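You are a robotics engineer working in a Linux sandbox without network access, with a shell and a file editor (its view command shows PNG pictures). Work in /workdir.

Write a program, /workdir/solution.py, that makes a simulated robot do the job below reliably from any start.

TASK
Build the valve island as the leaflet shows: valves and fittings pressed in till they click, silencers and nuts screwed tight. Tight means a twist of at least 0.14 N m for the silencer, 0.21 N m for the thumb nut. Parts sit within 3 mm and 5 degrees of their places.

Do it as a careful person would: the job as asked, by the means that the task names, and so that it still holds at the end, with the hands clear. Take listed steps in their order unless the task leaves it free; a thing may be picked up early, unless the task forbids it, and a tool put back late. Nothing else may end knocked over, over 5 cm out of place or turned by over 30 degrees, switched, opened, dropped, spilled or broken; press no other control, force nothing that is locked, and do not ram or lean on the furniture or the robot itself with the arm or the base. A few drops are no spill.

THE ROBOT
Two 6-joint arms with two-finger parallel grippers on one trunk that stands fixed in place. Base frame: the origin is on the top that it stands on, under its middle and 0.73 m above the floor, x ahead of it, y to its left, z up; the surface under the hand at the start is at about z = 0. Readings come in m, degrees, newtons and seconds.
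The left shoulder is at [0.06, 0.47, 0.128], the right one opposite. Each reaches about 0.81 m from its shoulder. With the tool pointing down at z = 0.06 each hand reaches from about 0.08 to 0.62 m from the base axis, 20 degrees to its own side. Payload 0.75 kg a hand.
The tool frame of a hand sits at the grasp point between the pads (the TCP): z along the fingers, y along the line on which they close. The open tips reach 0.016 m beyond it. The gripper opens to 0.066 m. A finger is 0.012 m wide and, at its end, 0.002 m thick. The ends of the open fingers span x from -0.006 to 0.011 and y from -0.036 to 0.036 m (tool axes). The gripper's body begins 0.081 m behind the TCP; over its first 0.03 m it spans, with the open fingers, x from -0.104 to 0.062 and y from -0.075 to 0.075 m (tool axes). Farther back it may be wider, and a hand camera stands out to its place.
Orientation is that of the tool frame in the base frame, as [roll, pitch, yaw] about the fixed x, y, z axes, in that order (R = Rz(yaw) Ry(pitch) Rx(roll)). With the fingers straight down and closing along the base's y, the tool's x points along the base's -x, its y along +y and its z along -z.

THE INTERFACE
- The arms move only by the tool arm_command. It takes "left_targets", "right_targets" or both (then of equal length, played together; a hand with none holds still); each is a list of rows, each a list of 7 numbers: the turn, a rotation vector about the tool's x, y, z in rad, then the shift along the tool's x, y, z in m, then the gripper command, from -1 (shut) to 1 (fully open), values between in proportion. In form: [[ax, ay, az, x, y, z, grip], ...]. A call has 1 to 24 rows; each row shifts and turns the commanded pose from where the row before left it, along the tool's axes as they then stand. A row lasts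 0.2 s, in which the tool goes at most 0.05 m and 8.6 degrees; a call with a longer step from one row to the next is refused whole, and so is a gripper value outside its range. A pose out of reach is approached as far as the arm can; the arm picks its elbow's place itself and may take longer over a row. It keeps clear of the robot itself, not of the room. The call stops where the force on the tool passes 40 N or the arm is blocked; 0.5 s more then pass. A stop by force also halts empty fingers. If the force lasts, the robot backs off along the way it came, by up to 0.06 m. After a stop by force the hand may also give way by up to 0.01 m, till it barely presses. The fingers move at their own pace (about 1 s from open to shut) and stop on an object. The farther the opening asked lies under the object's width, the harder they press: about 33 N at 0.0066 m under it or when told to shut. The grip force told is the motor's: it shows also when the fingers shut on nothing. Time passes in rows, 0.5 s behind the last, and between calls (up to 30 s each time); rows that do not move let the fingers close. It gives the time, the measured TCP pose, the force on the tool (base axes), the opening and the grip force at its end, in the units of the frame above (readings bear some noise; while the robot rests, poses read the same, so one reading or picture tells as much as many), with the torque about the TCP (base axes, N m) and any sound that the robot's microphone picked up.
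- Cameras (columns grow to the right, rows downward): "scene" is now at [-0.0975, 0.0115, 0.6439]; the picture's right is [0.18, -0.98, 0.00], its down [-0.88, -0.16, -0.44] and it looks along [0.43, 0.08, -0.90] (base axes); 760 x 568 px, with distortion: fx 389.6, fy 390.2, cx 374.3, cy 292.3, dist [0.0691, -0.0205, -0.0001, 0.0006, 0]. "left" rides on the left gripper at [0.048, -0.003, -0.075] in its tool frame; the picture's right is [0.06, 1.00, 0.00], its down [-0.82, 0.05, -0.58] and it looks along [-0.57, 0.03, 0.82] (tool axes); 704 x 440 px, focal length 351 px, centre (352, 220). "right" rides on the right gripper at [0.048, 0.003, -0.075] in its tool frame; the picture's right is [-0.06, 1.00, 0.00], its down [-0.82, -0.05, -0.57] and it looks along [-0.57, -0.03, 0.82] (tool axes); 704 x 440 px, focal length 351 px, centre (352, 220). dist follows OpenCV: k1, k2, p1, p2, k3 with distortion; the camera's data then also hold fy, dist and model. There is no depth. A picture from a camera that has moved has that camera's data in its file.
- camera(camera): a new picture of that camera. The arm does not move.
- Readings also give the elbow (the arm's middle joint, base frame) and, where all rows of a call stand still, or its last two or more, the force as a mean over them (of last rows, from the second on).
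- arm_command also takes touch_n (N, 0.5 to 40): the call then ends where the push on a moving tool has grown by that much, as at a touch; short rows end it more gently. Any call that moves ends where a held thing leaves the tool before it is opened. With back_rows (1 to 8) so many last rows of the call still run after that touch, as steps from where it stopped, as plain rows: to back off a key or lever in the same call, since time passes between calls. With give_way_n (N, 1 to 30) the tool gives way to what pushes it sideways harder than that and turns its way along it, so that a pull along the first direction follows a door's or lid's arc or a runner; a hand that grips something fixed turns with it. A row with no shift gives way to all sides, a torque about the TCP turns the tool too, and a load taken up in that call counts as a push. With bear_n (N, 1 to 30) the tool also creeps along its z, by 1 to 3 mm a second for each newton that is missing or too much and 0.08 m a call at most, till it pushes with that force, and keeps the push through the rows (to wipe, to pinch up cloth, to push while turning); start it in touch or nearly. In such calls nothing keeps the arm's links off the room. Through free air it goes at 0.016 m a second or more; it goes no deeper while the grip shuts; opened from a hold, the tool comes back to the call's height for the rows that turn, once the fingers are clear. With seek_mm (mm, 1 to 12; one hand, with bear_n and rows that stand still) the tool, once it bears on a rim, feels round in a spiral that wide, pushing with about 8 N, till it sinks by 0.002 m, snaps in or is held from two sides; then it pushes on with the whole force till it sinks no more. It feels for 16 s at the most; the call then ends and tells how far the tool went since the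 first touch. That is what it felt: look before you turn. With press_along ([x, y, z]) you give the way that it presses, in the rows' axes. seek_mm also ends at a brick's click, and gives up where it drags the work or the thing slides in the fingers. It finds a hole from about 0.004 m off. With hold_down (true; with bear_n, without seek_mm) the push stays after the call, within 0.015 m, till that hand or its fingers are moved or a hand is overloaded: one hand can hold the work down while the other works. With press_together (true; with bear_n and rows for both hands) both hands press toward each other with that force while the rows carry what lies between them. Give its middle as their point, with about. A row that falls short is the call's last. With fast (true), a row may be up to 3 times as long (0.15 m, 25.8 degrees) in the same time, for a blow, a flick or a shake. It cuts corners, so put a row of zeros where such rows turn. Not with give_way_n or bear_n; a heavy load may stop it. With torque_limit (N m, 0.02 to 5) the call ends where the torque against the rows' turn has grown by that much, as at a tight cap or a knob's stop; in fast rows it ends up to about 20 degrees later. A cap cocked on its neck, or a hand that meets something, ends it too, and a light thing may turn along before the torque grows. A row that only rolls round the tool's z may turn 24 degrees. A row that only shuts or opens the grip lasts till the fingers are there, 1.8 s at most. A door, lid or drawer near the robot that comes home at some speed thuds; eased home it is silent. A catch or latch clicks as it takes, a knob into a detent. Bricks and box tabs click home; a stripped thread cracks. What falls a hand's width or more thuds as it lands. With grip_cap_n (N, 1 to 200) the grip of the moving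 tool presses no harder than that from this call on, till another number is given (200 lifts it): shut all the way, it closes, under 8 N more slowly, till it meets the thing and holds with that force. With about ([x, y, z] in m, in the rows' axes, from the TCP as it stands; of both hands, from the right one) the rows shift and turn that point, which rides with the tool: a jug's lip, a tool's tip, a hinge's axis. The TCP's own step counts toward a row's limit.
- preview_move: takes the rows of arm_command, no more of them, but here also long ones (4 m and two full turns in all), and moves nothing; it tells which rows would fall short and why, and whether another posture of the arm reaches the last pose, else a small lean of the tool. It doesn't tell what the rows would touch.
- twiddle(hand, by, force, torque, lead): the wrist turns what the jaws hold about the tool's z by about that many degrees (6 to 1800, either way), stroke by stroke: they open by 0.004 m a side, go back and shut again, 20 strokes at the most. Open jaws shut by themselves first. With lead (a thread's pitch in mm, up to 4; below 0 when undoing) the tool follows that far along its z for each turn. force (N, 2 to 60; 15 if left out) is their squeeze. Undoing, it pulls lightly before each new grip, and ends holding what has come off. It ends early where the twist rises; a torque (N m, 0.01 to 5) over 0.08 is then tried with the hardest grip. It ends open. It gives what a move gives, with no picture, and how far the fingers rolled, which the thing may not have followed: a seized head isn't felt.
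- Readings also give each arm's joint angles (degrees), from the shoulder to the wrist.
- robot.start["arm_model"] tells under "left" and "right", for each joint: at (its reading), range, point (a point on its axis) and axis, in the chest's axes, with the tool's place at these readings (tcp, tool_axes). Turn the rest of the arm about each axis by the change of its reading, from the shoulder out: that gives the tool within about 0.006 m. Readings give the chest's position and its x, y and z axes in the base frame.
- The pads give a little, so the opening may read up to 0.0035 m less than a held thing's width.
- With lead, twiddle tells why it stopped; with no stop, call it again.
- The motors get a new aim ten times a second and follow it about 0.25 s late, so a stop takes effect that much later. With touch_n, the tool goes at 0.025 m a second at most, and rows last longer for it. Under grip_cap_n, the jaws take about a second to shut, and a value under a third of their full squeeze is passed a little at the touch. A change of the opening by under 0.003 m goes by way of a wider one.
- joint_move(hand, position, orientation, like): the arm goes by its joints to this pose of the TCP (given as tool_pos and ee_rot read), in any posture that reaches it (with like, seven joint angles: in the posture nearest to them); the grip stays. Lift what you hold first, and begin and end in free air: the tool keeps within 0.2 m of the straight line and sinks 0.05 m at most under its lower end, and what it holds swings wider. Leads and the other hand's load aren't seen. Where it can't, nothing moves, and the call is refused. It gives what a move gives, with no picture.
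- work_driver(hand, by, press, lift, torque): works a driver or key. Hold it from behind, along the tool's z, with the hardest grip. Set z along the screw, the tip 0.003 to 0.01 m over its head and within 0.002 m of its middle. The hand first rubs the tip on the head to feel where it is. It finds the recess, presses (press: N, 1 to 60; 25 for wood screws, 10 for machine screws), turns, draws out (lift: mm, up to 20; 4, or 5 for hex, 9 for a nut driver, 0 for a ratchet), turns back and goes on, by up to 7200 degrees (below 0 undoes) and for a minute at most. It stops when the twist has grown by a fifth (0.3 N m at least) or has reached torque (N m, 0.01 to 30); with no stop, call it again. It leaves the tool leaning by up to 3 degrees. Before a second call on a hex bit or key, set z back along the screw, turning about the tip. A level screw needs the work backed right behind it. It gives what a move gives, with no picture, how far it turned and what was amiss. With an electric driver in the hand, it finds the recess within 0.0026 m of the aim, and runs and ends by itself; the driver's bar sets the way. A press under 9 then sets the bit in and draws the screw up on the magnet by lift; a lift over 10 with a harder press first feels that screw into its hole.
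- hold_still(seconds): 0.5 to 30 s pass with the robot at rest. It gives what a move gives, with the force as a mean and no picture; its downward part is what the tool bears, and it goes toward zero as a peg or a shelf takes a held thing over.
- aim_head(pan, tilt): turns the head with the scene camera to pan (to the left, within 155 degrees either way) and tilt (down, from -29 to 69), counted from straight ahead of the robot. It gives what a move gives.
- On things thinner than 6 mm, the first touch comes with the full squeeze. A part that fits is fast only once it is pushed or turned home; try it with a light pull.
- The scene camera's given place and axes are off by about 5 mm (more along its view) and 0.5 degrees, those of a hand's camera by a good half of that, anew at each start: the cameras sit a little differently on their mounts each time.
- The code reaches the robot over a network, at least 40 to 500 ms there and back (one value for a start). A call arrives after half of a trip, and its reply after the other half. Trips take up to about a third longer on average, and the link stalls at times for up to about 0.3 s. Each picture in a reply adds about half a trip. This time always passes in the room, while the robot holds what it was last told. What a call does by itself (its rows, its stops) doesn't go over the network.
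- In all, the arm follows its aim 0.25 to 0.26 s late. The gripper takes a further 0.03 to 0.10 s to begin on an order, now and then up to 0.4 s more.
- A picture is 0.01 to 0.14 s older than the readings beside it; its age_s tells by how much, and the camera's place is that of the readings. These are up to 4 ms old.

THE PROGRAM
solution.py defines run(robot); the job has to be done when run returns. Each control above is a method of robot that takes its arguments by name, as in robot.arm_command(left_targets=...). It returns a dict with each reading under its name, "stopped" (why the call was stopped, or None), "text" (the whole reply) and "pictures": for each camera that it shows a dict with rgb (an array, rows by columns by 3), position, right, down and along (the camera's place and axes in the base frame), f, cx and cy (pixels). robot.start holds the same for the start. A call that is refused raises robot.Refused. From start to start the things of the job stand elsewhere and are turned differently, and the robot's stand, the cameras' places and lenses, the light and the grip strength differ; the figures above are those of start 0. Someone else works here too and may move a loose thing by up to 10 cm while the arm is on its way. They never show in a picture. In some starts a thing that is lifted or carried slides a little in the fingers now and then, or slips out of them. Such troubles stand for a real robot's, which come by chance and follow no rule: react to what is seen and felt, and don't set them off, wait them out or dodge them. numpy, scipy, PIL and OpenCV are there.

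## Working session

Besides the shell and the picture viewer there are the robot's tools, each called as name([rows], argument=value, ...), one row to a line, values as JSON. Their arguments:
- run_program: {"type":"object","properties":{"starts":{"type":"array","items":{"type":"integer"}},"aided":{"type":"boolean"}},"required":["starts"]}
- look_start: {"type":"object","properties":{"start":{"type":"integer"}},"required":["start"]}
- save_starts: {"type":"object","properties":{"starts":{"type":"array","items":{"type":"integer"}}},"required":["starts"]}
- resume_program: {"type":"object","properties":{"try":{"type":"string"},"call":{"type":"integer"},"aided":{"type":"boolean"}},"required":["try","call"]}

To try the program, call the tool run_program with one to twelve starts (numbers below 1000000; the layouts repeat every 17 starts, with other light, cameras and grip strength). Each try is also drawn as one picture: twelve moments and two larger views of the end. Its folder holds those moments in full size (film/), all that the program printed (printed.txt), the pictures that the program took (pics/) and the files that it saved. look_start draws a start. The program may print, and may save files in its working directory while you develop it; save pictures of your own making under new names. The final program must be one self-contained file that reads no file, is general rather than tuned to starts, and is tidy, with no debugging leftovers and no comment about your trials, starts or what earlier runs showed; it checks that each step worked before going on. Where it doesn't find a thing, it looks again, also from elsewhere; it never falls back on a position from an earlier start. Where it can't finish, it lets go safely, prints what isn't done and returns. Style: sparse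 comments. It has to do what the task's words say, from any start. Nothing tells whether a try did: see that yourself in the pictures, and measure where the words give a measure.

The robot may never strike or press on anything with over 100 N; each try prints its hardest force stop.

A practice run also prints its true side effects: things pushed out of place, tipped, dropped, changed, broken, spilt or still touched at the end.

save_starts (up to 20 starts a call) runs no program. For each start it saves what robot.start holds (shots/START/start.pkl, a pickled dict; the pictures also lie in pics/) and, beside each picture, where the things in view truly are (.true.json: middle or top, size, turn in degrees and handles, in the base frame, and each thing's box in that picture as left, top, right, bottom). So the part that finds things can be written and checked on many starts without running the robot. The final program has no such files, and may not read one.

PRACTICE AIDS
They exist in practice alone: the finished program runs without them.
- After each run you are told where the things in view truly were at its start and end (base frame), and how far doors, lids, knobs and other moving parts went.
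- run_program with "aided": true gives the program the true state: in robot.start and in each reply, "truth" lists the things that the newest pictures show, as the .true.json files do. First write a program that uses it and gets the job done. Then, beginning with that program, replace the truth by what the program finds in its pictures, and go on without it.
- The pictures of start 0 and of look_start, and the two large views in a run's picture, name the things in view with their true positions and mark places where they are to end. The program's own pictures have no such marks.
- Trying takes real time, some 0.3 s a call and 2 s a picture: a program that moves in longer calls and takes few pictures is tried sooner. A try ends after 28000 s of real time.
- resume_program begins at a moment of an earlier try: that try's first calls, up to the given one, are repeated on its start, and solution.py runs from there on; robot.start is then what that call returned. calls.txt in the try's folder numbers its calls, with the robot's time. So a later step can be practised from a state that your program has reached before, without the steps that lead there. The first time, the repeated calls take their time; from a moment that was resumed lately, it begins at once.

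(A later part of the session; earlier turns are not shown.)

```bash
cd /workdir && cat build.sh && wc -l src/*.py && cat src/10_vision.py
```

```text
#!/bin/bash
cd /workdir; cat src/*.py > dev/core.py; cat dev/core.py "$@" > solution.py; python -m py_compile solution.py && wc -l solution.py
  267 src/10_vision.py
   11 src/15_dbg.py
   51 src/20_parts.py
   62 src/30_chain.py
  257 src/35_arm.py
  111 src/40_world.py
  152 src/45_survey.py
   54 src/50_room.py
  184 src/55_plan.py
  149 src/60_watch.py
  365 src/70_job.py
 1663 total
from functools import lru_cache

import cv2
import numpy as np
from scipy.spatial import ConvexHull
from scipy.spatial.transform import Rotation as Rot

MM = 0.001


def rigid(R=None, p=(0, 0, 0)):
    T = np.eye(4)
    if R is not None:
        T[:3, :3] = R
    T[:3, 3] = p
    return T


def turn(axis, degrees):
    return Rot.from_euler(axis, degrees, degrees=True).as_matrix()


def inv(T):
    return rigid(T[:3, :3].T, -T[:3, :3].T @ T[:3, 3])


def apply(T, pts):
    return np.asarray(pts, float) @ T[:3, :3].T + T[:3, 3]


def rotvec(R):
    return Rot.from_matrix(R).as_rotvec()


def twist(x):
    return rigid(Rot.from_rotvec(x[:3]).as_matrix(), x[3:])


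def untwist(T):
    return np.r_[rotvec(T[:3, :3]), T[:3, 3]]


def unit(v):
    return v / np.maximum(np.linalg.norm(v, axis=-1, keepdims=True), 1e-12)


class View:
    def __init__(self, pic):
        self.rgb = np.ascontiguousarray(pic['rgb'])
        self.h, self.w = self.rgb.shape[:2]
        self.f = np.array([pic['f'], pic.get('fy', pic['f'])])
        self.c = np.array([pic['cx'], pic['cy']]) - 0.5
        if pic.get('dist') is not None:
            K = np.array([[self.f[0], 0, self.c[0]], [0, self.f[1], self.c[1]], [0, 0, 1]])
            uv = cv2.initUndistortRectifyMap(K, np.array(pic['dist'], float), None, K, (self.w, self.h), cv2.CV_32FC2)[0]
            self.rgb = self.sample(uv, self.rgb)
        axes = np.column_stack([pic['right'], pic['down'], pic['along']])
        self.read = rigid(Rot.from_matrix(axes).as_matrix(), pic['position'])
        self.img = cv2.GaussianBlur(self.rgb.astype(np.float32), (0, 0), 0.7)

    def project(self, pts):
        return pts[..., :2] / np.maximum(pts[..., 2:], 1e-3) * self.f + self.c

    def ray(self, uv):
        xy = (np.asarray(uv, float) - self.c) / self.f
        return np.concatenate([xy, np.ones_like(xy[..., :1])], -1)

    def ground(self, eye, uv, z=0.0):
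        ray = self.ray(uv) @ eye[:3, :3].T
        return eye[:3, 3] + ray * (z - eye[2, 3]) / np.minimum(ray[..., 2:], -0.05)

    def sample(self, uv, img=None):
        uv = uv.astype(np.float32)
        return cv2.remap(self.img if img is None else img, uv[..., 0], uv[..., 1], cv2.INTER_LINEAR, borderMode=cv2.BORDER_REPLICATE)


def block(x0, x1, y0, y1, z0, z1):
    return np.array([(x, y, z) for x in (x0, x1) for y in (y0, y1) for z in (z0, z1)]) * MM


def lathe(profile, x=0, y=0, sides=36):
    a = np.arange(sides) * 2 * np.pi / sides
    return np.vstack([np.c_[x + r * np.cos(a), y + r * np.sin(a), np.full(sides, z)] for r, z in profile]) * MM


class Shape:
    """Convex solids (colour, vertices) and holes (x, y, z, radius) that open upward."""

    def __init__(self, solids, holes=(), step=1.2 * MM):
        self.colours = [c for c, _ in solids] + ['hole']
        self.corners = [v for _, v in solids]
        self.holes = holes
        self.points = np.vstack(self.corners)
        self.planes = []
        rows = []
        for k, verts in enumerate(self.corners):
            hull = ConvexHull(verts)
            self.planes.append(np.unique(hull.equations.round(7), axis=0))
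            for i, tri in enumerate(hull.simplices):
                for m, j in enumerate(hull.neighbors[i]):
                    n1, n2 = hull.equations[i, :3], hull.equations[j, :3]
                    if j < i or n1 @ n2 > 0.9999:
                        continue
                    a, b = verts[np.delete(tri, m)]
                    length = np.linalg.norm(b - a)
                    n = max(1, round(length / step))
                    for s in (np.arange(n) + 0.5) / n:
                        rows.append(np.r_[a + s * (b - a), (b - a) / length, n1, n2, k, min(1, length / step)])
        for x, y, z, r in holes:
            for a in np.arange(20) * np.pi / 10:
                p = np.array([x + r * np.cos(a), y + r * np.sin(a), z]) * MM
                rows.append(np.r_[p, -np.sin(a), np.cos(a), 0, 0, 0, 1, -np.cos(a), -np.sin(a), 0, len(solids), 1])
        rows = np.array(rows)
        self.p, self.t, self.n1, self.n2 = (rows[:, i:i + 3] for i in (0, 3, 6, 9))
        self.solid, self.weight = rows[:, 12].astype(int), rows[:, 13]
        self.crease = (self.n1 * self.n2).sum(1) < 0.6

    def hides(self, eye, pts, margin=-0.15 * MM):
        hidden = np.zeros(len(pts), bool)
        for planes in self.planes:
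            a = planes[:, :3] @ eye + planes[:, 3] - margin
            b = pts @ planes[:, :3].T + planes[:, 3] - margin
            s = a / np.where(np.abs(a - b) < 1e-12, 1e-12, a - b)
            enter = np.where((a > 0) & (b <= 0), s, 0).max(1)
            leave = np.where((a <= 0) & (b > 0), s, 1).min(1)
            hidden |= (enter < leave) & ~((a > 0) & (b > 0)).any(1)
        return hidden

    def edges(self, T):
        eye = inv(T)[:3, 3]
        ray = unit(eye - self.p)
        f1, f2 = (ray * self.n1).sum(1) > 0, (ray * self.n2).sum(1) > 0
        hole = self.solid == len(self.corners)
        idx = np.flatnonzero(np.where(hole, f1, (f1 != f2) | (f1 & self.crease)))
        idx = idx[~self.hides(eye, self.p[idx])]
        return idx, (f1 != f2)[idx] | hole[idx]

    def draw(self, view, T, canvas, values=None, origin=(0, 0)):
        clouds = [apply(T, v) for v in self.corners]
        for k in np.argsort([-np.linalg.norm(c.mean(0)) for c in clouds]):
            if clouds[k][:, 2].min() > 0.005:
                uv = np.clip(view.project(clouds[k]) - origin, -4000, 4000)
                poly = cv2.convexHull(np.round(uv * 8).astype(np.int32))
                cv2.fillConvexPoly(canvas, poly, 1 if values is None else int(values[k]), shift=3)
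        return canvas


def outline(view, shape, T, blocked=None):
    idx, rim = shape.edges(T)
    cam = apply(T, shape.p[idx])
    uv = view.project(cam)
    along = view.project(apply(T, shape.p[idx] + 1e-4 * shape.t[idx])) - uv
    size = np.linalg.norm(along, axis=1) / 1e-4 * cam[:, 2] / view.f[0]
    normal = unit(along[:, ::-1] * [1, -1])
    hole = shape.solid[idx] == len(shape.corners)
    outward = np.where(hole[:, None], -shape.n2[idx], shape.n1[idx] + shape.n2[idx])
    side = view.project(apply(T, shape.p[idx] + 1e-4 * outward)) - uv
    normal *= np.where((side * normal).sum(1) < 0, -1, 1)[:, None]
    ok = (cam[:, 2] > 0.02) & (uv > 3).all(1) & (uv < [view.w - 4, view.h - 4]).all(1)
    if blocked is not None:
        ij = np.clip(np.round(uv).astype(int), 0, [view.w - 1, view.h - 1])
        ok &= blocked[ij[:, 1], ij[:, 0]] == 0
    weight = shape.weight[idx] * np.minimum(size, 1) * np.where(rim, 1, 0.5)
    return idx[ok], uv[ok], normal[ok], weight[ok]


def candidates(view, shape, idx, uv, normal, reach, blocked):
    s = np.arange(-reach - 3, reach + 3.01, 0.5)
    pts = uv[:, None] + s[None, :, None] * normal[:, None]
    tangent = normal[:, None, ::-1] * [1, -1]
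    prof = sum(view.sample(pts + k * tangent) for k in (-1, 0, 1)) / 3
    diff = prof[:, 2:] - prof[:, :-2]
    g = np.linalg.norm(diff, axis=2) / np.sqrt(3)
    hole = shape.solid[idx] == len(shape.corners)
    g[hole] = np.maximum(diff[hole].mean(2), 0)
    mid, lo, hi = g[:, 1:-1], g[:, :-2], g[:, 2:]
    peak = (mid > lo) & (mid >= hi)
    offset = s[2:-2] + 0.25 * (lo - hi) / np.minimum(lo - 2 * mid + hi, -1e-6) * peak
    strength = peak * mid ** 2 / (mid ** 2 + 7.0 ** 2)
    if blocked is not None:
        strength *= view.sample(pts[:, 2:-2], blocked) == 0
    return offset, strength


def fit(view, shape, T, prior, blocked=None, reach=(8, 4, 2)):
    """Refines T (shape in camera). prior: (pose, 6x6 information in the shape's axes)."""
    T0, info = prior
    H = info
    for r in reach:
        idx, uv, normal, weight = outline(view, shape, T, blocked)
        if len(idx) < 12:
            return T, 0.0, info
        offset, strength = candidates(view, shape, idx, uv, normal, r, blocked)
        p = shape.p[idx]
        for sigma in np.geomspace(r / 2, max(r / 5, 0.5), 4):
            cam = apply(T, p)
            now = ((view.project(cam) - uv) * normal).sum(1)
            like = strength * np.exp(-0.5 * ((offset - now[:, None]) / sigma) ** 2)
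            total = like.sum(1)
            error = (like * offset).sum(1) / np.maximum(total, 1e-9) - now
            w = weight * total / (total + 0.15) / (sigma + 1) ** 2
            nf = normal * view.f / cam[:, 2:]
            d = np.c_[nf, -(nf * cam[:, :2]).sum(1) / cam[:, 2]] @ T[:3, :3]
            J = np.c_[np.cross(p, d), d]
            H = J.T @ (J * w[:, None]) + info
            T = T @ twist(np.linalg.solve(H, J.T @ (w * error) - info @ untwist(inv(T0) @ T)))
    near = strength * np.exp(-0.5 * ((offset - now[:, None]) / 0.9) ** 2)
    return T, float(near.max(1) @ weight / weight.sum()), H


def shifted(view, T, uv_from, uv_to, spin=0.0, scale=1.0):
    a, b = unit(view.ray(uv_from)), unit(view.ray(uv_to))
    R = Rot.from_rotvec(np.cross(a, b)).as_matrix() @ Rot.from_rotvec(a * np.radians(spin)).as_matrix()
    T = rigid(R) @ T
    T[:3, 3] += b * np.linalg.norm(T[:3, 3]) * (scale - 1)
    return T


def edge_maps(view, blocked):
    """How clearly an edge runs in each of eight directions, at half size."""
    gx, gy = (cv2.Sobel(view.img, cv2.CV_32F, *d) / 8 for d in ((1, 0), (0, 1)))
    xx, xy, yy = (gx * gx).mean(2), (gx * gy).mean(2), (gy * gy).mean(2)
    maps = []
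    for a in np.arange(8, dtype=np.float32) * np.float32(np.pi / 8):
        g2 = xx * np.cos(a) ** 2 + xy * np.sin(2 * a) + yy * np.sin(a) ** 2
        m = g2 / (4 * (xx + yy) - 3 * g2 + 36)
        if blocked is not None:
            m[blocked > 0] = 0.2
        maps.append(cv2.resize(cv2.GaussianBlur(m, (0, 0), 1.5), None, fx=0.5, fy=0.5, interpolation=cv2.INTER_AREA))
    return np.array(maps)


def slide(view, shape, poses, radius, blocked):
    """Slides each pose's outline over the picture; gives (pose, middle, shift) where it meets most edges, best first."""
    n = int(radius / 2)
    maps = np.pad(edge_maps(view, blocked), ((0, 0), (n + 1, n + 1), (n + 1, n + 1)), constant_values=0.12)
    found = []
    for T in poses:
        idx, uv, normal, weight = outline(view, shape, T)
        if len(idx) < 12:
            continue
        pick = slice(None, None, max(1, len(idx) // 400))
        bins = np.round(np.arctan2(normal[:, 1], normal[:, 0]) * 8 / np.pi).astype(int) % 8
        score = np.zeros((2 * n + 1, 2 * n + 1), np.float32)
        for (u, v), b, w in zip(np.round(uv[pick] / 2 - 0.25).astype(int) + 1, bins[pick], weight[pick]):
            score += w * maps[b, v:v + 2 * n + 1, u:u + 2 * n + 1]
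        score /= max(weight[pick].sum(), 1e-6)
        for v, u in np.argwhere((score == cv2.dilate(score, np.ones((7, 7)))) & (score > 0.8 * score.max())):
            found.append((score[v, u], T, uv.mean(0), 2.0 * np.array([u - n, v - n])))
    return [f[1:] for f in sorted(found, key=lambda f: -f[0])]


def search(view, shape, T, radius, blocked=None, spins=(0,), scales=(1,), keep=3):
    uv = outline(view, shape, T)[1]
    if len(uv) < 12:
        return []
    poses = [shifted(view, T, uv.mean(0), uv.mean(0), spin, scale) for spin in spins for scale in scales]
    return [shifted(view, T1, mid, mid + shift) for T1, mid, shift in slide(view, shape, poses, radius, blocked)[:keep]]


def masked(view, eye, solids):
    mask = np.zeros((view.h, view.w), np.uint8)
    for solid in solids:
        cam = apply(inv(eye), solid)
        if cam[:, 2].max() > 0.01:
            cv2.fillConvexPoly(mask, cv2.convexHull(np.clip(view.project(cam), -4000, 4000).astype(np.int32)), 1)
    return mask
```

```bash
cd /workdir && cat src/15_dbg.py src/20_parts.py src/30_chain.py
```

```text
import os, time, pickle, traceback  # dbg
np.set_printoptions(precision=2, suppress=True, linewidth=200)  # dbg
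DEBUG, COUNT, STARTED = [], [0], time.time()  # dbg
def log(*a):  # dbg
    with open('out.txt', 'a') as f: print(*a, file=f)  # dbg
def fmt(T): x = untwist(T); return ' '.join('%.1f' % v for v in np.r_[np.degrees(x[:3]), x[3:] * 1e3])  # dbg
def dump(view, items, blocked=None, tag=''):  # dbg
    im = cv2.resize(np.ascontiguousarray(view.rgb[..., ::-1]), None, fx=2, fy=2, interpolation=cv2.INTER_CUBIC)  # dbg
    for s, T in items:  # dbg
        for u, v in outline(view, s, T, blocked)[1]: cv2.circle(im, (int(u * 2 + 1), int(v * 2 + 1)), 1, (255, 0, 255), -1)  # dbg
    COUNT[0] += 1; cv2.imwrite('d%03d_%s.jpg' % (COUNT[0], tag.replace(' ', '')), im, [1, 80]); return '#%d' % COUNT[0]  # dbg


def slab(x, y, z0, z1):
    return np.vstack([lathe([(4, z0), (4, z1)], i * (x - 4), j * (y - 4), 12) for i in (-1, 1) for j in (-1, 1)])


def valve(colour):
    return Shape([(colour, block(-10.8, 10.8, -30, 30, 11, 36.8)), ('black', block(-10.7, 10.7, -30, -8.6, 36.8, 58.8)),
                  ('brass', lathe([(4.7, 0), (4.7, 11)], 0, -14.3, 16)), ('brass', lathe([(3, 0), (3, 11)], 0, 15.7, 16))])


def fingers(gap):
    tip = [(8.73, 0, 16), (-3.25, 0, 16), (6.73, 1.65, 16), (-3.25, 1.65, 16)]
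    root = [(-16.2, 3.6, -20), (13.9, 17.8, -20), (13.9, 3.6, -20), (-16.2, 17.8, -20)]
    return [(np.array(tip + root) * MM + [0, gap / 2, 0]) * [1, side, 1] for side in (-1, 1)]


STATIONS = {'kick': -48, 'lift': -16, 'belt': 16, 'tape': 48}
SHAPES = {
    'manifold': Shape([('metal', slab(132, 50, 4.5, 24))]
                      + [('metal', lathe([(7.9, 24), (7.9, 49.8)], x, 30, 20)) for x in (-88, 88)]
                      + [('metal', lathe([(3.8, 49.8), (3.8, 75), (2.8, 76)], x, 30, 16)) for x in (-88, 88)],
                      [(x, y, 24, r) for x in STATIONS.values() for y, r in ((30, 4.3), (0, 5.8), (-36, 5.8))]
                      + [(x, -26, 24, 5.9) for x in (-112, 112)], 3 * MM),
    'kick': valve('blue'), 'lift': valve('green'), 'belt': valve('yellow'), 'tape': valve('red'),
    'fitting': Shape([('brass', lathe([(4.8, 0), (4.8, 11)])), ('metal', lathe([(7.5, 11), (7.5, 25.7), (6.3, 27.2)])),
                      ('blue', lathe([(6.6, 27.2), (6.6, 31)]))], [(0, 0, 31, 2.8)]),
    'silencer': Shape([('brass', lathe([(4.3, 0), (4.3, 9.3)])), ('black', lathe([(12.8, 9.3), (12.8, 19.7)])),
                       ('bronze', lathe([(12, 19.7), (12, 45), (9, 51)]))]),
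    'rail': Shape([('navy', slab(100, 11, 0, 5.4)), ('navy', block(-44.7, 44.7, -5.6, 5.6, 5.4, 29.5))],
                  [(x, 0, 5.4, 4.8) for x in (-88, 88)], 2 * MM),
    'nut': Shape([('brass', lathe([(8.7, 0), (8.7, 15)])), ('black', lathe([(13.8, 15), (13.8, 27)]))], [(0, 0, 27, 4.5)]),
    'long rack': Shape([('black', slab(100, 38, 0, 20))], step=3 * MM),
    'wide rack': Shape([('black', slab(88, 44, 0, 20))], step=3 * MM),
}
LEAN = np.radians(28)
ROUND = ('fitting', 'silencer', 'nut')
# The ways a part can lie, upright first: turns about its x and y.
RESTS = {'fitting': [(0, 0), (0, 90), (0, 180)], 'silencer': [(0, 0), (0, 92), (0, 180)], 'nut': [(0, 0), (0, 71), (0, 90), (0, 180)],
         'rail': [(0, 0), (103, 0), (180, 0)], 'long rack': [(0, 0)], 'wide rack': [(0, 0)],
         **dict.fromkeys(STATIONS, [(0, 0), (0, 90), (0, -90), (90, 0), (-90, 0), (-150, 0)])}


def resting(kind, rest, yaw, xy=(0, 0)):
    R = turn('xyz', [*rest, yaw])
    return rigid(R, [*xy, -(SHAPES[kind].points @ R[2]).min()])


# The leaflet's steps: each part with its seat on the manifold (mm).
STEPS = ([(name, (x, 14.2, 13)) for name, x in STATIONS.items()] + [('fitting', (x, -36, 13)) for x in STATIONS.values()]
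         + [('silencer', (x, -26, 15)) for x in (-112, 112)] + [('rail', (0, 30, 50))] + [('nut', (x, 30, 55.5)) for x in (-88, 88)])


class Chain:
    """Waist, shoulder, elbow and a ball wrist; the left arm's rolls count the other way."""
    USED = [0, 1, 3, 4, 5, 6]

    def __init__(self, model, chest):
        pt = np.array(model['point'])[self.USED]
        self.sign = np.array([1, 0, 0, 1, 0, 1]) * (np.sign(model['axis'][0][2]) - 1) + 1
        self.base = pt[1] + chest
        self.upper, self.fore = np.linalg.norm(pt[2] - pt[1]), np.linalg.norm(pt[4] - pt[2])
        self.hand = np.linalg.norm(np.array(model['tcp']) - pt[4])
        q = self.angles(model['at'])
        up = pt[2] - pt[1]
        self.bend = np.arctan2(up[0] * np.cos(q[0]) + up[1] * np.sin(q[0]), up[2]) - q[1]

    def angles(self, reading):
        return np.radians(np.array(reading)[self.USED]) * self.sign

    def frames(self, q):
        def rz(a):
            return np.array([[np.cos(a), -np.sin(a), 0], [np.sin(a), np.cos(a), 0], [0, 0, 1]])

        def ry(a):
            return np.array([[np.cos(a), 0, np.sin(a)], [0, 1, 0], [-np.sin(a), 0, np.cos(a)]])

        R1 = rz(q[0])
        elbow = self.base + R1 @ ry(q[1] + self.bend)[:, 2] * self.upper
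        R3 = R1 @ ry(q[1] + q[2])
        wrist = elbow + R3[:, 2] * self.fore
        R4 = R3 @ rz(q[3])
        R = R4 @ ry(q[4]) @ rz(q[5])
        axes = np.array([R1[:, 2], R1[:, 1], R1[:, 1], R3[:, 2], R4[:, 1], R[:, 2]])
        return rigid(R, wrist + R[:, 2] * self.hand), np.array([self.base] * 2 + [elbow] + [wrist] * 3), axes

    def forward(self, q):
        return self.frames(q)[0]

    def jacobian(self, q):
        T, points, axes = self.frames(q)
        return np.vstack([axes.T, np.cross(axes, T[:3, 3] - points).T])

    def inverse(self, T):
        w = T[:3, 3] - T[:3, 2] * self.hand - self.base
        d = np.linalg.norm(w)
        c = (d * d - self.upper ** 2 - self.fore ** 2) / (2 * self.upper * self.fore)
        if abs(c) > 1:
            return None
        knee = np.arccos(c)
        lean = np.arctan2(np.hypot(w[0], w[1]), w[2]) - np.arctan2(self.fore * np.sin(knee), self.upper + self.fore * c)
        q = np.array([np.arctan2(w[1], w[0]), lean - self.bend, knee + self.bend, 0, 0, 0])
        R = self.forward(q)[:3, :3].T @ T[:3, :3]
        q[3:] = np.arctan2(R[1, 2], R[0, 2]), np.arccos(np.clip(R[2, 2], -1, 1)), np.arctan2(R[2, 1], -R[2, 0])
        return q

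    def refine(self, T, q):
        for _ in range(3):
            now = self.forward(q)
            miss = np.r_[rotvec(T[:3, :3] @ now[:3, :3].T), T[:3, 3] - now[:3, 3]]
            J = self.jacobian(q) * np.array([0.2] * 3 + [1] * 3)[:, None]
            q = q + np.linalg.solve(J.T @ J + 1e-6 * np.eye(6), J.T @ (miss * ([0.2] * 3 + [1] * 3)))
        return q
```

```bash
cd /workdir && cat src/35_arm.py src/40_world.py
```

```text
class Setback(Exception):
    """A step didn't work out: look again and plan anew."""


def about(pivot, R):
    return rigid(R, pivot - R @ pivot)


def pointing(p, yaw=0.0, pitch=0.0):
    """Tool pose with the fingers down; a positive pitch lowers the camera's side."""
    return rigid(turn('z', yaw) @ turn('y', 180 - pitch), p)


def moved(T, d):
    return rigid(T[:3, :3], T[:3, 3] + d)


def raised(T, dz):
    return moved(T, [0, 0, dz])


def between(A, B, s):
    spin = rotvec(A[:3, :3].T @ B[:3, :3])
    return rigid(A[:3, :3] @ Rot.from_rotvec(spin * s).as_matrix(), A[:3, 3] + (B - A)[:3, 3] * s)


def eased(n):
    s = np.arange(1, n + 1) / n
    return (s + s * s * (3 - 2 * s)) / 2


class Arm:
    """Works in true poses: what the motors read, corrected by a learnt offset and sag of each joint."""
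    STICK = np.radians([0.27, 0.55, 0.5, 0.13, 0.15, 0.22])
    STIFF = np.array([43, 265, 227, 10.4, 37, 10.4])
    DOUBT = np.radians([2] * 6 + [1.5, 2, 3])
    LOW, HIGH = np.array([-125, -95, 40, -150, 22, -165]), np.array([125, 67, 149, 150, 120, 165])

    def __init__(self, robot, side):
        self.robot, self.side = robot, side
        self.chain = Chain(robot.start['arm_model'][side], np.array(robot.start['chest position']))
        self.error = np.zeros(9)
        self.grip = 1.0
        self.heard = ''
        self.note(robot.start)
        self.aim, self.looked = self.q.copy(), self.q
        self.load = self.G = self.grasp = None
        self.drag = [0.07]
        self.mount = inv(self.chain.forward(self.q)) @ View(robot.start['pictures'][side]).read
        self.lens = self.mount

    def note(self, reply):
        self.reply = reply
        R = Rot.from_euler('xyz', reply[self.side + '_ee_rot'], degrees=True).as_matrix()
        self.q = self.chain.refine(rigid(R, reply[self.side + '_tool_pos']), self.chain.angles(reply[self.side + '_joint angles']))
        self.gap = reply[self.side + '_finger_gap']
        self.force = np.array(reply[self.side + '_wrist_force'])  # dbg
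        self.heard += reply['text'].lower()
        return reply

    def slack(self, q, error=None):
        e = self.error if error is None else error
        T, points, axes = self.chain.frames(q)
        load = (np.cross(T[:3, 3] - points, [0, 0, -1]) * axes).sum(1)
        return e[:6] + load * np.array([0, e[6], e[7], e[8], e[8], 0])

    def pose(self, error=None):
        return self.chain.forward(self.q + self.slack(self.q, error))

    def eye(self, error=None):
        return self.pose(error) @ self.lens

    def actual(self):
        """The grasp as it now is; G is the held part's pose in the tool's frame."""
        return Grasp(self.load.kind, inv(self.G), self.grasp.width)

    def bulk(self, T):
        tips = np.vstack(fingers(self.gap))
        return apply(T, np.vstack([tips, apply(self.G, self.load.shape.p[::15])]) if self.load else tips)

    def lowest(self, T):
        return self.bulk(T)[:, 2].min()

    def solve(self, T):
        q = self.chain.inverse(T)
        return None if q is None else q - self.slack(q - self.error[:6])

    def margin(self, T):
        """How many degrees the joints have to spare at this pose."""
        q = self.solve(T)
        return -99 if q is None else min((np.degrees(q) - self.LOW).min(), (self.HIGH - np.degrees(q)).min())

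    def leaned(self, T, pivot):
        """The pose, leant about the pivot as far as it takes to reach it."""
        out = T[:3, 3] - self.chain.base
        axis = unit(np.cross(out, [0, 0, 1])) * np.sign(np.hypot(*out[:2]) - 0.35)
        for angle in np.radians(np.arange(0, 50, 1.5)):
            leant = about(pivot, Rot.from_rotvec(axis * angle).as_matrix()) @ T
            q = self.solve(leant)
            if q is not None and self.LOW[2] - 2 < np.degrees(q[2]) < self.HIGH[2] + 1:
                return leant
        raise Setback('a pose is out of reach')

    def play(self, aims, **options):
        rows, last = [], self.aim
        q0 = self.q.copy()  # dbg
        for q in aims:
            step = untwist(inv(self.chain.forward(last)) @ self.chain.forward(q))
            most = 0.41 if np.array_equal(q[:5], last[:5]) else 0.14
            n = int(max(np.linalg.norm(step[:3]) / most, np.linalg.norm(step[3:]) / 0.047)) + 1
            poses = [self.chain.forward(p) for p in np.linspace(last, q, n + 1)]
            rows += [[*untwist(inv(a) @ b), self.grip] for a, b in zip(poses, poses[1:])]
            last = q
        for part in np.array_split(rows, (len(rows) + 23) // 24):
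            try:
                self.note(self.robot.arm_command(**{self.side + '_targets': part.tolist()}, **options))
            except self.robot.Refused as why:
                raise Setback(f'a move was refused: {why}')
            with open('calls.pkl', 'ab') as f: pickle.dump((self.side, q0, self.aim.copy(), np.array(aims), self.q.copy(), self.force, self.reply[self.side + '_torque'], self.reply['stopped'], len(rows), self.grip, traceback.extract_stack()[-2].name), f)  # dbg
            if self.reply['stopped']:
                log('STOP', self.reply['stopped'])  # dbg
                self.aim = self.q.copy()
                return False
        self.aim = np.array(last)
        return True

    def track(self, path, **options):
        """Follows joint angles, each aim led by the joint's friction."""
        lead, last, aims = self.aim - self.q, self.q, []
        driven = np.zeros(6, bool)
        for q in path:
            going = np.abs(q - last) > 3e-4
            lead = np.where(going, np.sign(q - last) * self.STICK, lead)
            last = np.where(going, q, last)
            driven |= going
            aims.append(last + lead)
        done = self.play(aims, **options)
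        if done:
            self.aim = self.q + np.where(driven, lead, np.clip(self.aim - self.q, -self.STICK, self.STICK))
        return done

    def nudge(self, T, gain=0.7):
        miss = self.joints([T])[0] - self.q
        going = np.abs(miss) > np.radians([0.035, 0.06, 0.06, 0.07, 0.07, 0.15])
        lead = np.where(going, np.sign(miss) * self.STICK, self.aim - self.q)
        start = self.q + np.where(going, 0.6 * lead + 0.4 * (self.aim - self.q), lead)
        end = self.q + lead + gain * miss * going
        if self.play([start + s * (end - start) for s in np.linspace(0, 1, 5)]):
            self.aim = self.q + np.clip(self.aim - self.q, -1.1 * self.STICK, 1.1 * self.STICK)

    def settle(self, T, within=0.5 * MM, tries=6):
        for _ in range(tries):
            now = self.pose()
            miss, spin = T[:3, 3] - now[:3, 3], np.linalg.norm(rotvec(now[:3, :3].T @ T[:3, :3]))
            if np.linalg.norm(miss[:2]) < within and abs(miss[2]) < 3 * within and spin < 16 * within:
                return True
            self.nudge(T)
        return False

    def follow(self, path, step=0.028, **options):
        path = np.vstack([self.q, path])
        poses = [self.chain.forward(q) for q in path]
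        moves = np.array([untwist(inv(a) @ b) for a, b in zip(poses, poses[1:])])
        rows = np.r_[0, np.cumsum(np.maximum(np.linalg.norm(moves[:, :3], axis=1) / 0.1, np.linalg.norm(moves[:, 3:], axis=1) / step) + 1e-9)]
        at = eased(int(rows[-1]) + 3) * rows[-1]
        return self.track(np.array([np.interp(at, rows, joint) for joint in path.T]).T, **options)

    def joints(self, poses):
        path = [self.solve(T) for T in poses]
        if any(q is None for q in path):
            raise Setback('a pose is out of reach')
        path = np.unwrap(np.vstack([self.q, path]), axis=0)[1:]
        if (np.abs(path) > np.radians(174.5)).any():
            raise Setback('the wrist is at its stop')
        return path

    def through(self, poses, step=0.02):
        if not self.follow(self.joints(poses), step):
            raise Setback('the arm was stopped: ' + self.reply['stopped'])

    def line(self, T, step=0.02):
        self.through([between(self.pose(), T, s) for s in np.linspace(0.2, 1, 5)], step)

    def relax(self):
        self.play([self.aim + s * (self.q - self.aim) for s in (0.4, 0.8, 1)])

    def wind(self, pivot, degrees, lead=0.0):
        """Turns the hand clockwise about the upright through the pivot, sinking by the lead in each turn."""
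        T = self.pose()
        if T[2, 2] < -0.999 and np.linalg.norm((pivot - T[:3, 3])[:2]) < 3 * MM:
            steps = np.linspace(0, np.radians(degrees), int(abs(degrees) / 23) + 2)[1:]
            done = self.track([self.q + [0, 0, 0, 0, 0, a] for a in steps])
        else:
            steps = np.linspace(0, degrees, int(abs(degrees) / 7) + 2)[1:]
            done = self.track(self.joints([raised(about(pivot, turn('z', -a)) @ T, -lead * a / 360) for a in steps]))
        if not done:
            raise Setback('the arm was stopped: ' + self.reply['stopped'])

    def twist(self):
        """The torque against turning clockwise, the wrist's friction included."""
        return -np.array(self.reply[self.side + '_torque']) @ self.chain.forward(self.q)[:3, 2]

    def push(self, force, rows=6, sway=0.0):
        """Leans on what the hand touches with this force, however the joints give."""
        J = self.chain.jacobian(self.q)[3:]
        torque = J.T @ force
        end = self.q + torque / self.STIFF + self.STICK * np.tanh(torque / 0.3)
        aims = list(self.aim + eased(rows)[:, None] * (end - self.aim))
        if sway:
            aims += [end + J.T @ (sway * np.sin(np.pi * s) * np.array([np.cos(13 * s), np.sin(13 * s), 0])) / self.STIFF for s in np.linspace(0, 1, 18)]
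        return self.play(aims)

    def jaws(self, gap, **options):
        self.grip = np.clip(gap / 0.033 - 1, -1, 1)
        self.play([self.aim], **options)

    def look(self):
        view = View(self.robot.camera(camera=self.side)['pictures'][self.side])
        self.q = self.chain.refine(view.read @ inv(self.mount), self.q)
        return view

    def shade(self, view):
        g = self.gap / 2 / MM
        knuckles = [block(-24, 15, s * (g + 7), s * (g + 75), -55, -25) for s in (-1, 1)]
        blades = [np.vstack([f, 1.6 * f[4:] - 0.6 * f[[1, 2, 0, 3]]]) for f in fingers(self.gap)]
        return cv2.dilate(masked(view, self.lens, knuckles + blades), np.ones((7, 7)))

    def find_fingers(self, view):
        """The fingertips in the picture tell where the camera sits on the hand."""
        shape = Shape([('black', f) for f in fingers(self.gap)])
        shape.weight *= (shape.p[:, 2] > -18 * MM) * np.where(shape.p[:, 2] > 15.9 * MM, 4, 1)
        shape.crease[:] = False
        T0 = inv(self.mount)
        prior = T0, np.diag([1 / 0.004 ** 2] * 3 + [1 / 0.004 ** 2] * 3)
        starts = search(view, shape, T0, 50, scales=(0.93, 0.965, 1, 1.035, 1.07), keep=5)
        T, score, _ = max((fit(view, shape, T, prior) for T in starts), key=lambda found: found[1])
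        if score > 0.5:
            self.lens = inv(T)
        return score


class Head:
    DOUBT = np.array([0.01] * 3 + [0.005, 0.005, 0.008])

    def __init__(self, robot):
        self.robot, self.error = robot, np.zeros(6)
        robot.aim_head(pan=0, tilt=62)

    def look(self):
        view = View(self.robot.camera(camera='scene')['pictures']['scene'])
        self.read = view.read
        return view

    def eye(self, error=None):
        return self.read @ twist(self.error if error is None else error)


class Thing:
    def __init__(self, kind, T):
        self.kind, self.T, self.shape = kind, T, SHAPES[kind]
        self.slot = self.seat = None
        self.trust = self.turned = 0

    def middle(self):
        return apply(self.T, (self.shape.points.min(0) + self.shape.points.max(0)) / 2)

    def same(self, other):
        return self.kind == other.kind and np.linalg.norm((self.middle() - other.middle())[:2]) < 0.022

    def solids(self):
        return [apply(self.T, v) for v in self.shape.corners]


def slid(T, d):
    return rigid(turn('z', np.degrees(d[2])) @ T[:3, :3], T[:3, 3] + [d[0], d[1], 0])


def joined(parts):
    solids = [(c, apply(T, v)) for shape, T in parts for c, v in zip(shape.colours, shape.corners)]
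    holes = [(*(apply(T, np.array(h[:3]) * MM) / MM), h[3]) for shape, T in parts for h in shape.holes]
    return Shape(solids, holes, 2 * MM)


class Tracker:
    """One Kalman filter over the cameras' errors and the places of things on the table."""
    FLOOR = np.diag([0.004] * 3 + [0.6 * MM] * 3) ** 2

    def __init__(self):
        self.P = np.zeros((0, 0))
        self.members = []

    def add(self, member, doubt):
        if member not in self.members:
            member.slot = len(self.P) + np.arange(len(doubt))
            self.P = np.pad(self.P, (0, len(doubt)))
            self.members.append(member)
        self.P[member.slot, :] = self.P[:, member.slot] = 0
        self.loosen(member, doubt)

    def loosen(self, member, doubt):
        self.P[member.slot, member.slot] += np.square(doubt)

    def expect(self, camera, thing, d):
        return inv(camera.eye(camera.error + d[:-3])) @ slid(thing.T, d[-3:])

    def slope(self, camera, thing, d):
        T = self.expect(camera, thing, d)
        return T, np.array([untwist(inv(T) @ self.expect(camera, thing, d + e)) for e in 1e-4 * np.eye(len(d))]).T / 1e-4

    def prior(self, camera, thing):
        idx = np.r_[camera.slot, thing.slot]
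        T, J = self.slope(camera, thing, np.zeros(len(idx)))
        return T, np.linalg.inv(J @ self.P[np.ix_(idx, idx)] @ J.T + self.FLOOR)

    def update(self, camera, thing, T, H):
        idx = np.r_[camera.slot, thing.slot]
        gained = H - self.prior(camera, thing)[1]
        step = np.zeros(len(self.P))
        for _ in range(3):
            now, J = self.slope(camera, thing, step[idx])
            PJ = self.P[:, idx] @ J.T
            info = np.linalg.inv(J @ PJ[idx] + self.FLOOR)
            step = PJ @ info @ (untwist(inv(now) @ T) + J @ step[idx])
        self.P = self.P - PJ @ (info - info @ np.linalg.inv(info + gained) @ info) @ PJ.T
        self.P = (self.P + self.P.T) / 2
        for member in self.members:
            if isinstance(member, Thing):
                member.T = slid(member.T, step[member.slot])
            else:
                member.error = member.error + step[member.slot]


def locate(view, shape, prior, blocked):
    """The best fit within what the prior allows: pose, score and information."""
    T0, info = prior
    spread = np.sqrt(np.linalg.eigvalsh(np.linalg.inv(info)[3:, 3:])[-1])
    distance = np.linalg.norm(apply(T0, shape.points.mean(0)))
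    radius = np.clip(3 * spread / distance * view.f[0], 8, 130)
    spin = np.degrees(np.sqrt(np.linalg.inv(info)[2, 2])) if np.ptp(shape.points[:, :2], axis=0).max() > 0.04 else 0
    spins = np.arange(-min(spin // 1.2, 4), min(spin // 1.2, 4) + 1) * 2.5
    scales = (0.92, 0.96, 1, 1.04, 1.08) if radius > 40 else (1,)
    best = T0, 0.0, info
    for T in [T0] + search(view, shape, T0, radius, blocked, spins, scales, 5 if radius > 20 else 2):
        T, score, H = fit(view, shape, T, prior, blocked, (6, 3, 2))
        miss = untwist(inv(T0) @ T)
        score -= 0.004 * miss @ info @ miss
        if score > best[1]:
            best = T, score, H
    return best


def in_jaws(view, shape, T, lens, blocked):
    """Fits a held part, which may have slid or swivelled between the pads since it was at T."""
    pads = np.array([0, 0, 0.01])

    def prior(doubt):
        G = lens @ T
        A = np.kron(np.eye(2), G[:3, :3].T)
        A[3:, :3] = np.cross(apply(inv(G), pads), G[:3, :3]).T
        return T, np.linalg.inv(A @ np.diag(np.square(doubt)) @ A.T)

    steady = fit(view, shape, T, prior([0.012, 0.03, 0.012, 1.5 * MM, 0.6 * MM, 1.5 * MM]), blocked, (5, 3, 2))
    poses = [inv(lens) @ rigid(None, [0, 0, dz * MM]) @ about(pads, turn('y', a)) @ lens @ T for a in range(-24, 25, 4) for dz in (-4, 0, 4, 8, 12)]
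    wide = prior([0.015, 0.2, 0.015, 5 * MM, 0.7 * MM, 7 * MM])
    slipped = [fit(view, shape, shifted(view, P, mid, mid + shift), wide, blocked, (4, 3, 2)) for P, mid, shift in slide(view, shape, poses, 22, blocked)[:5]]
    return max([steady] + slipped, key=lambda f: f[1] + 0.04 * (f is steady))[:2]
```

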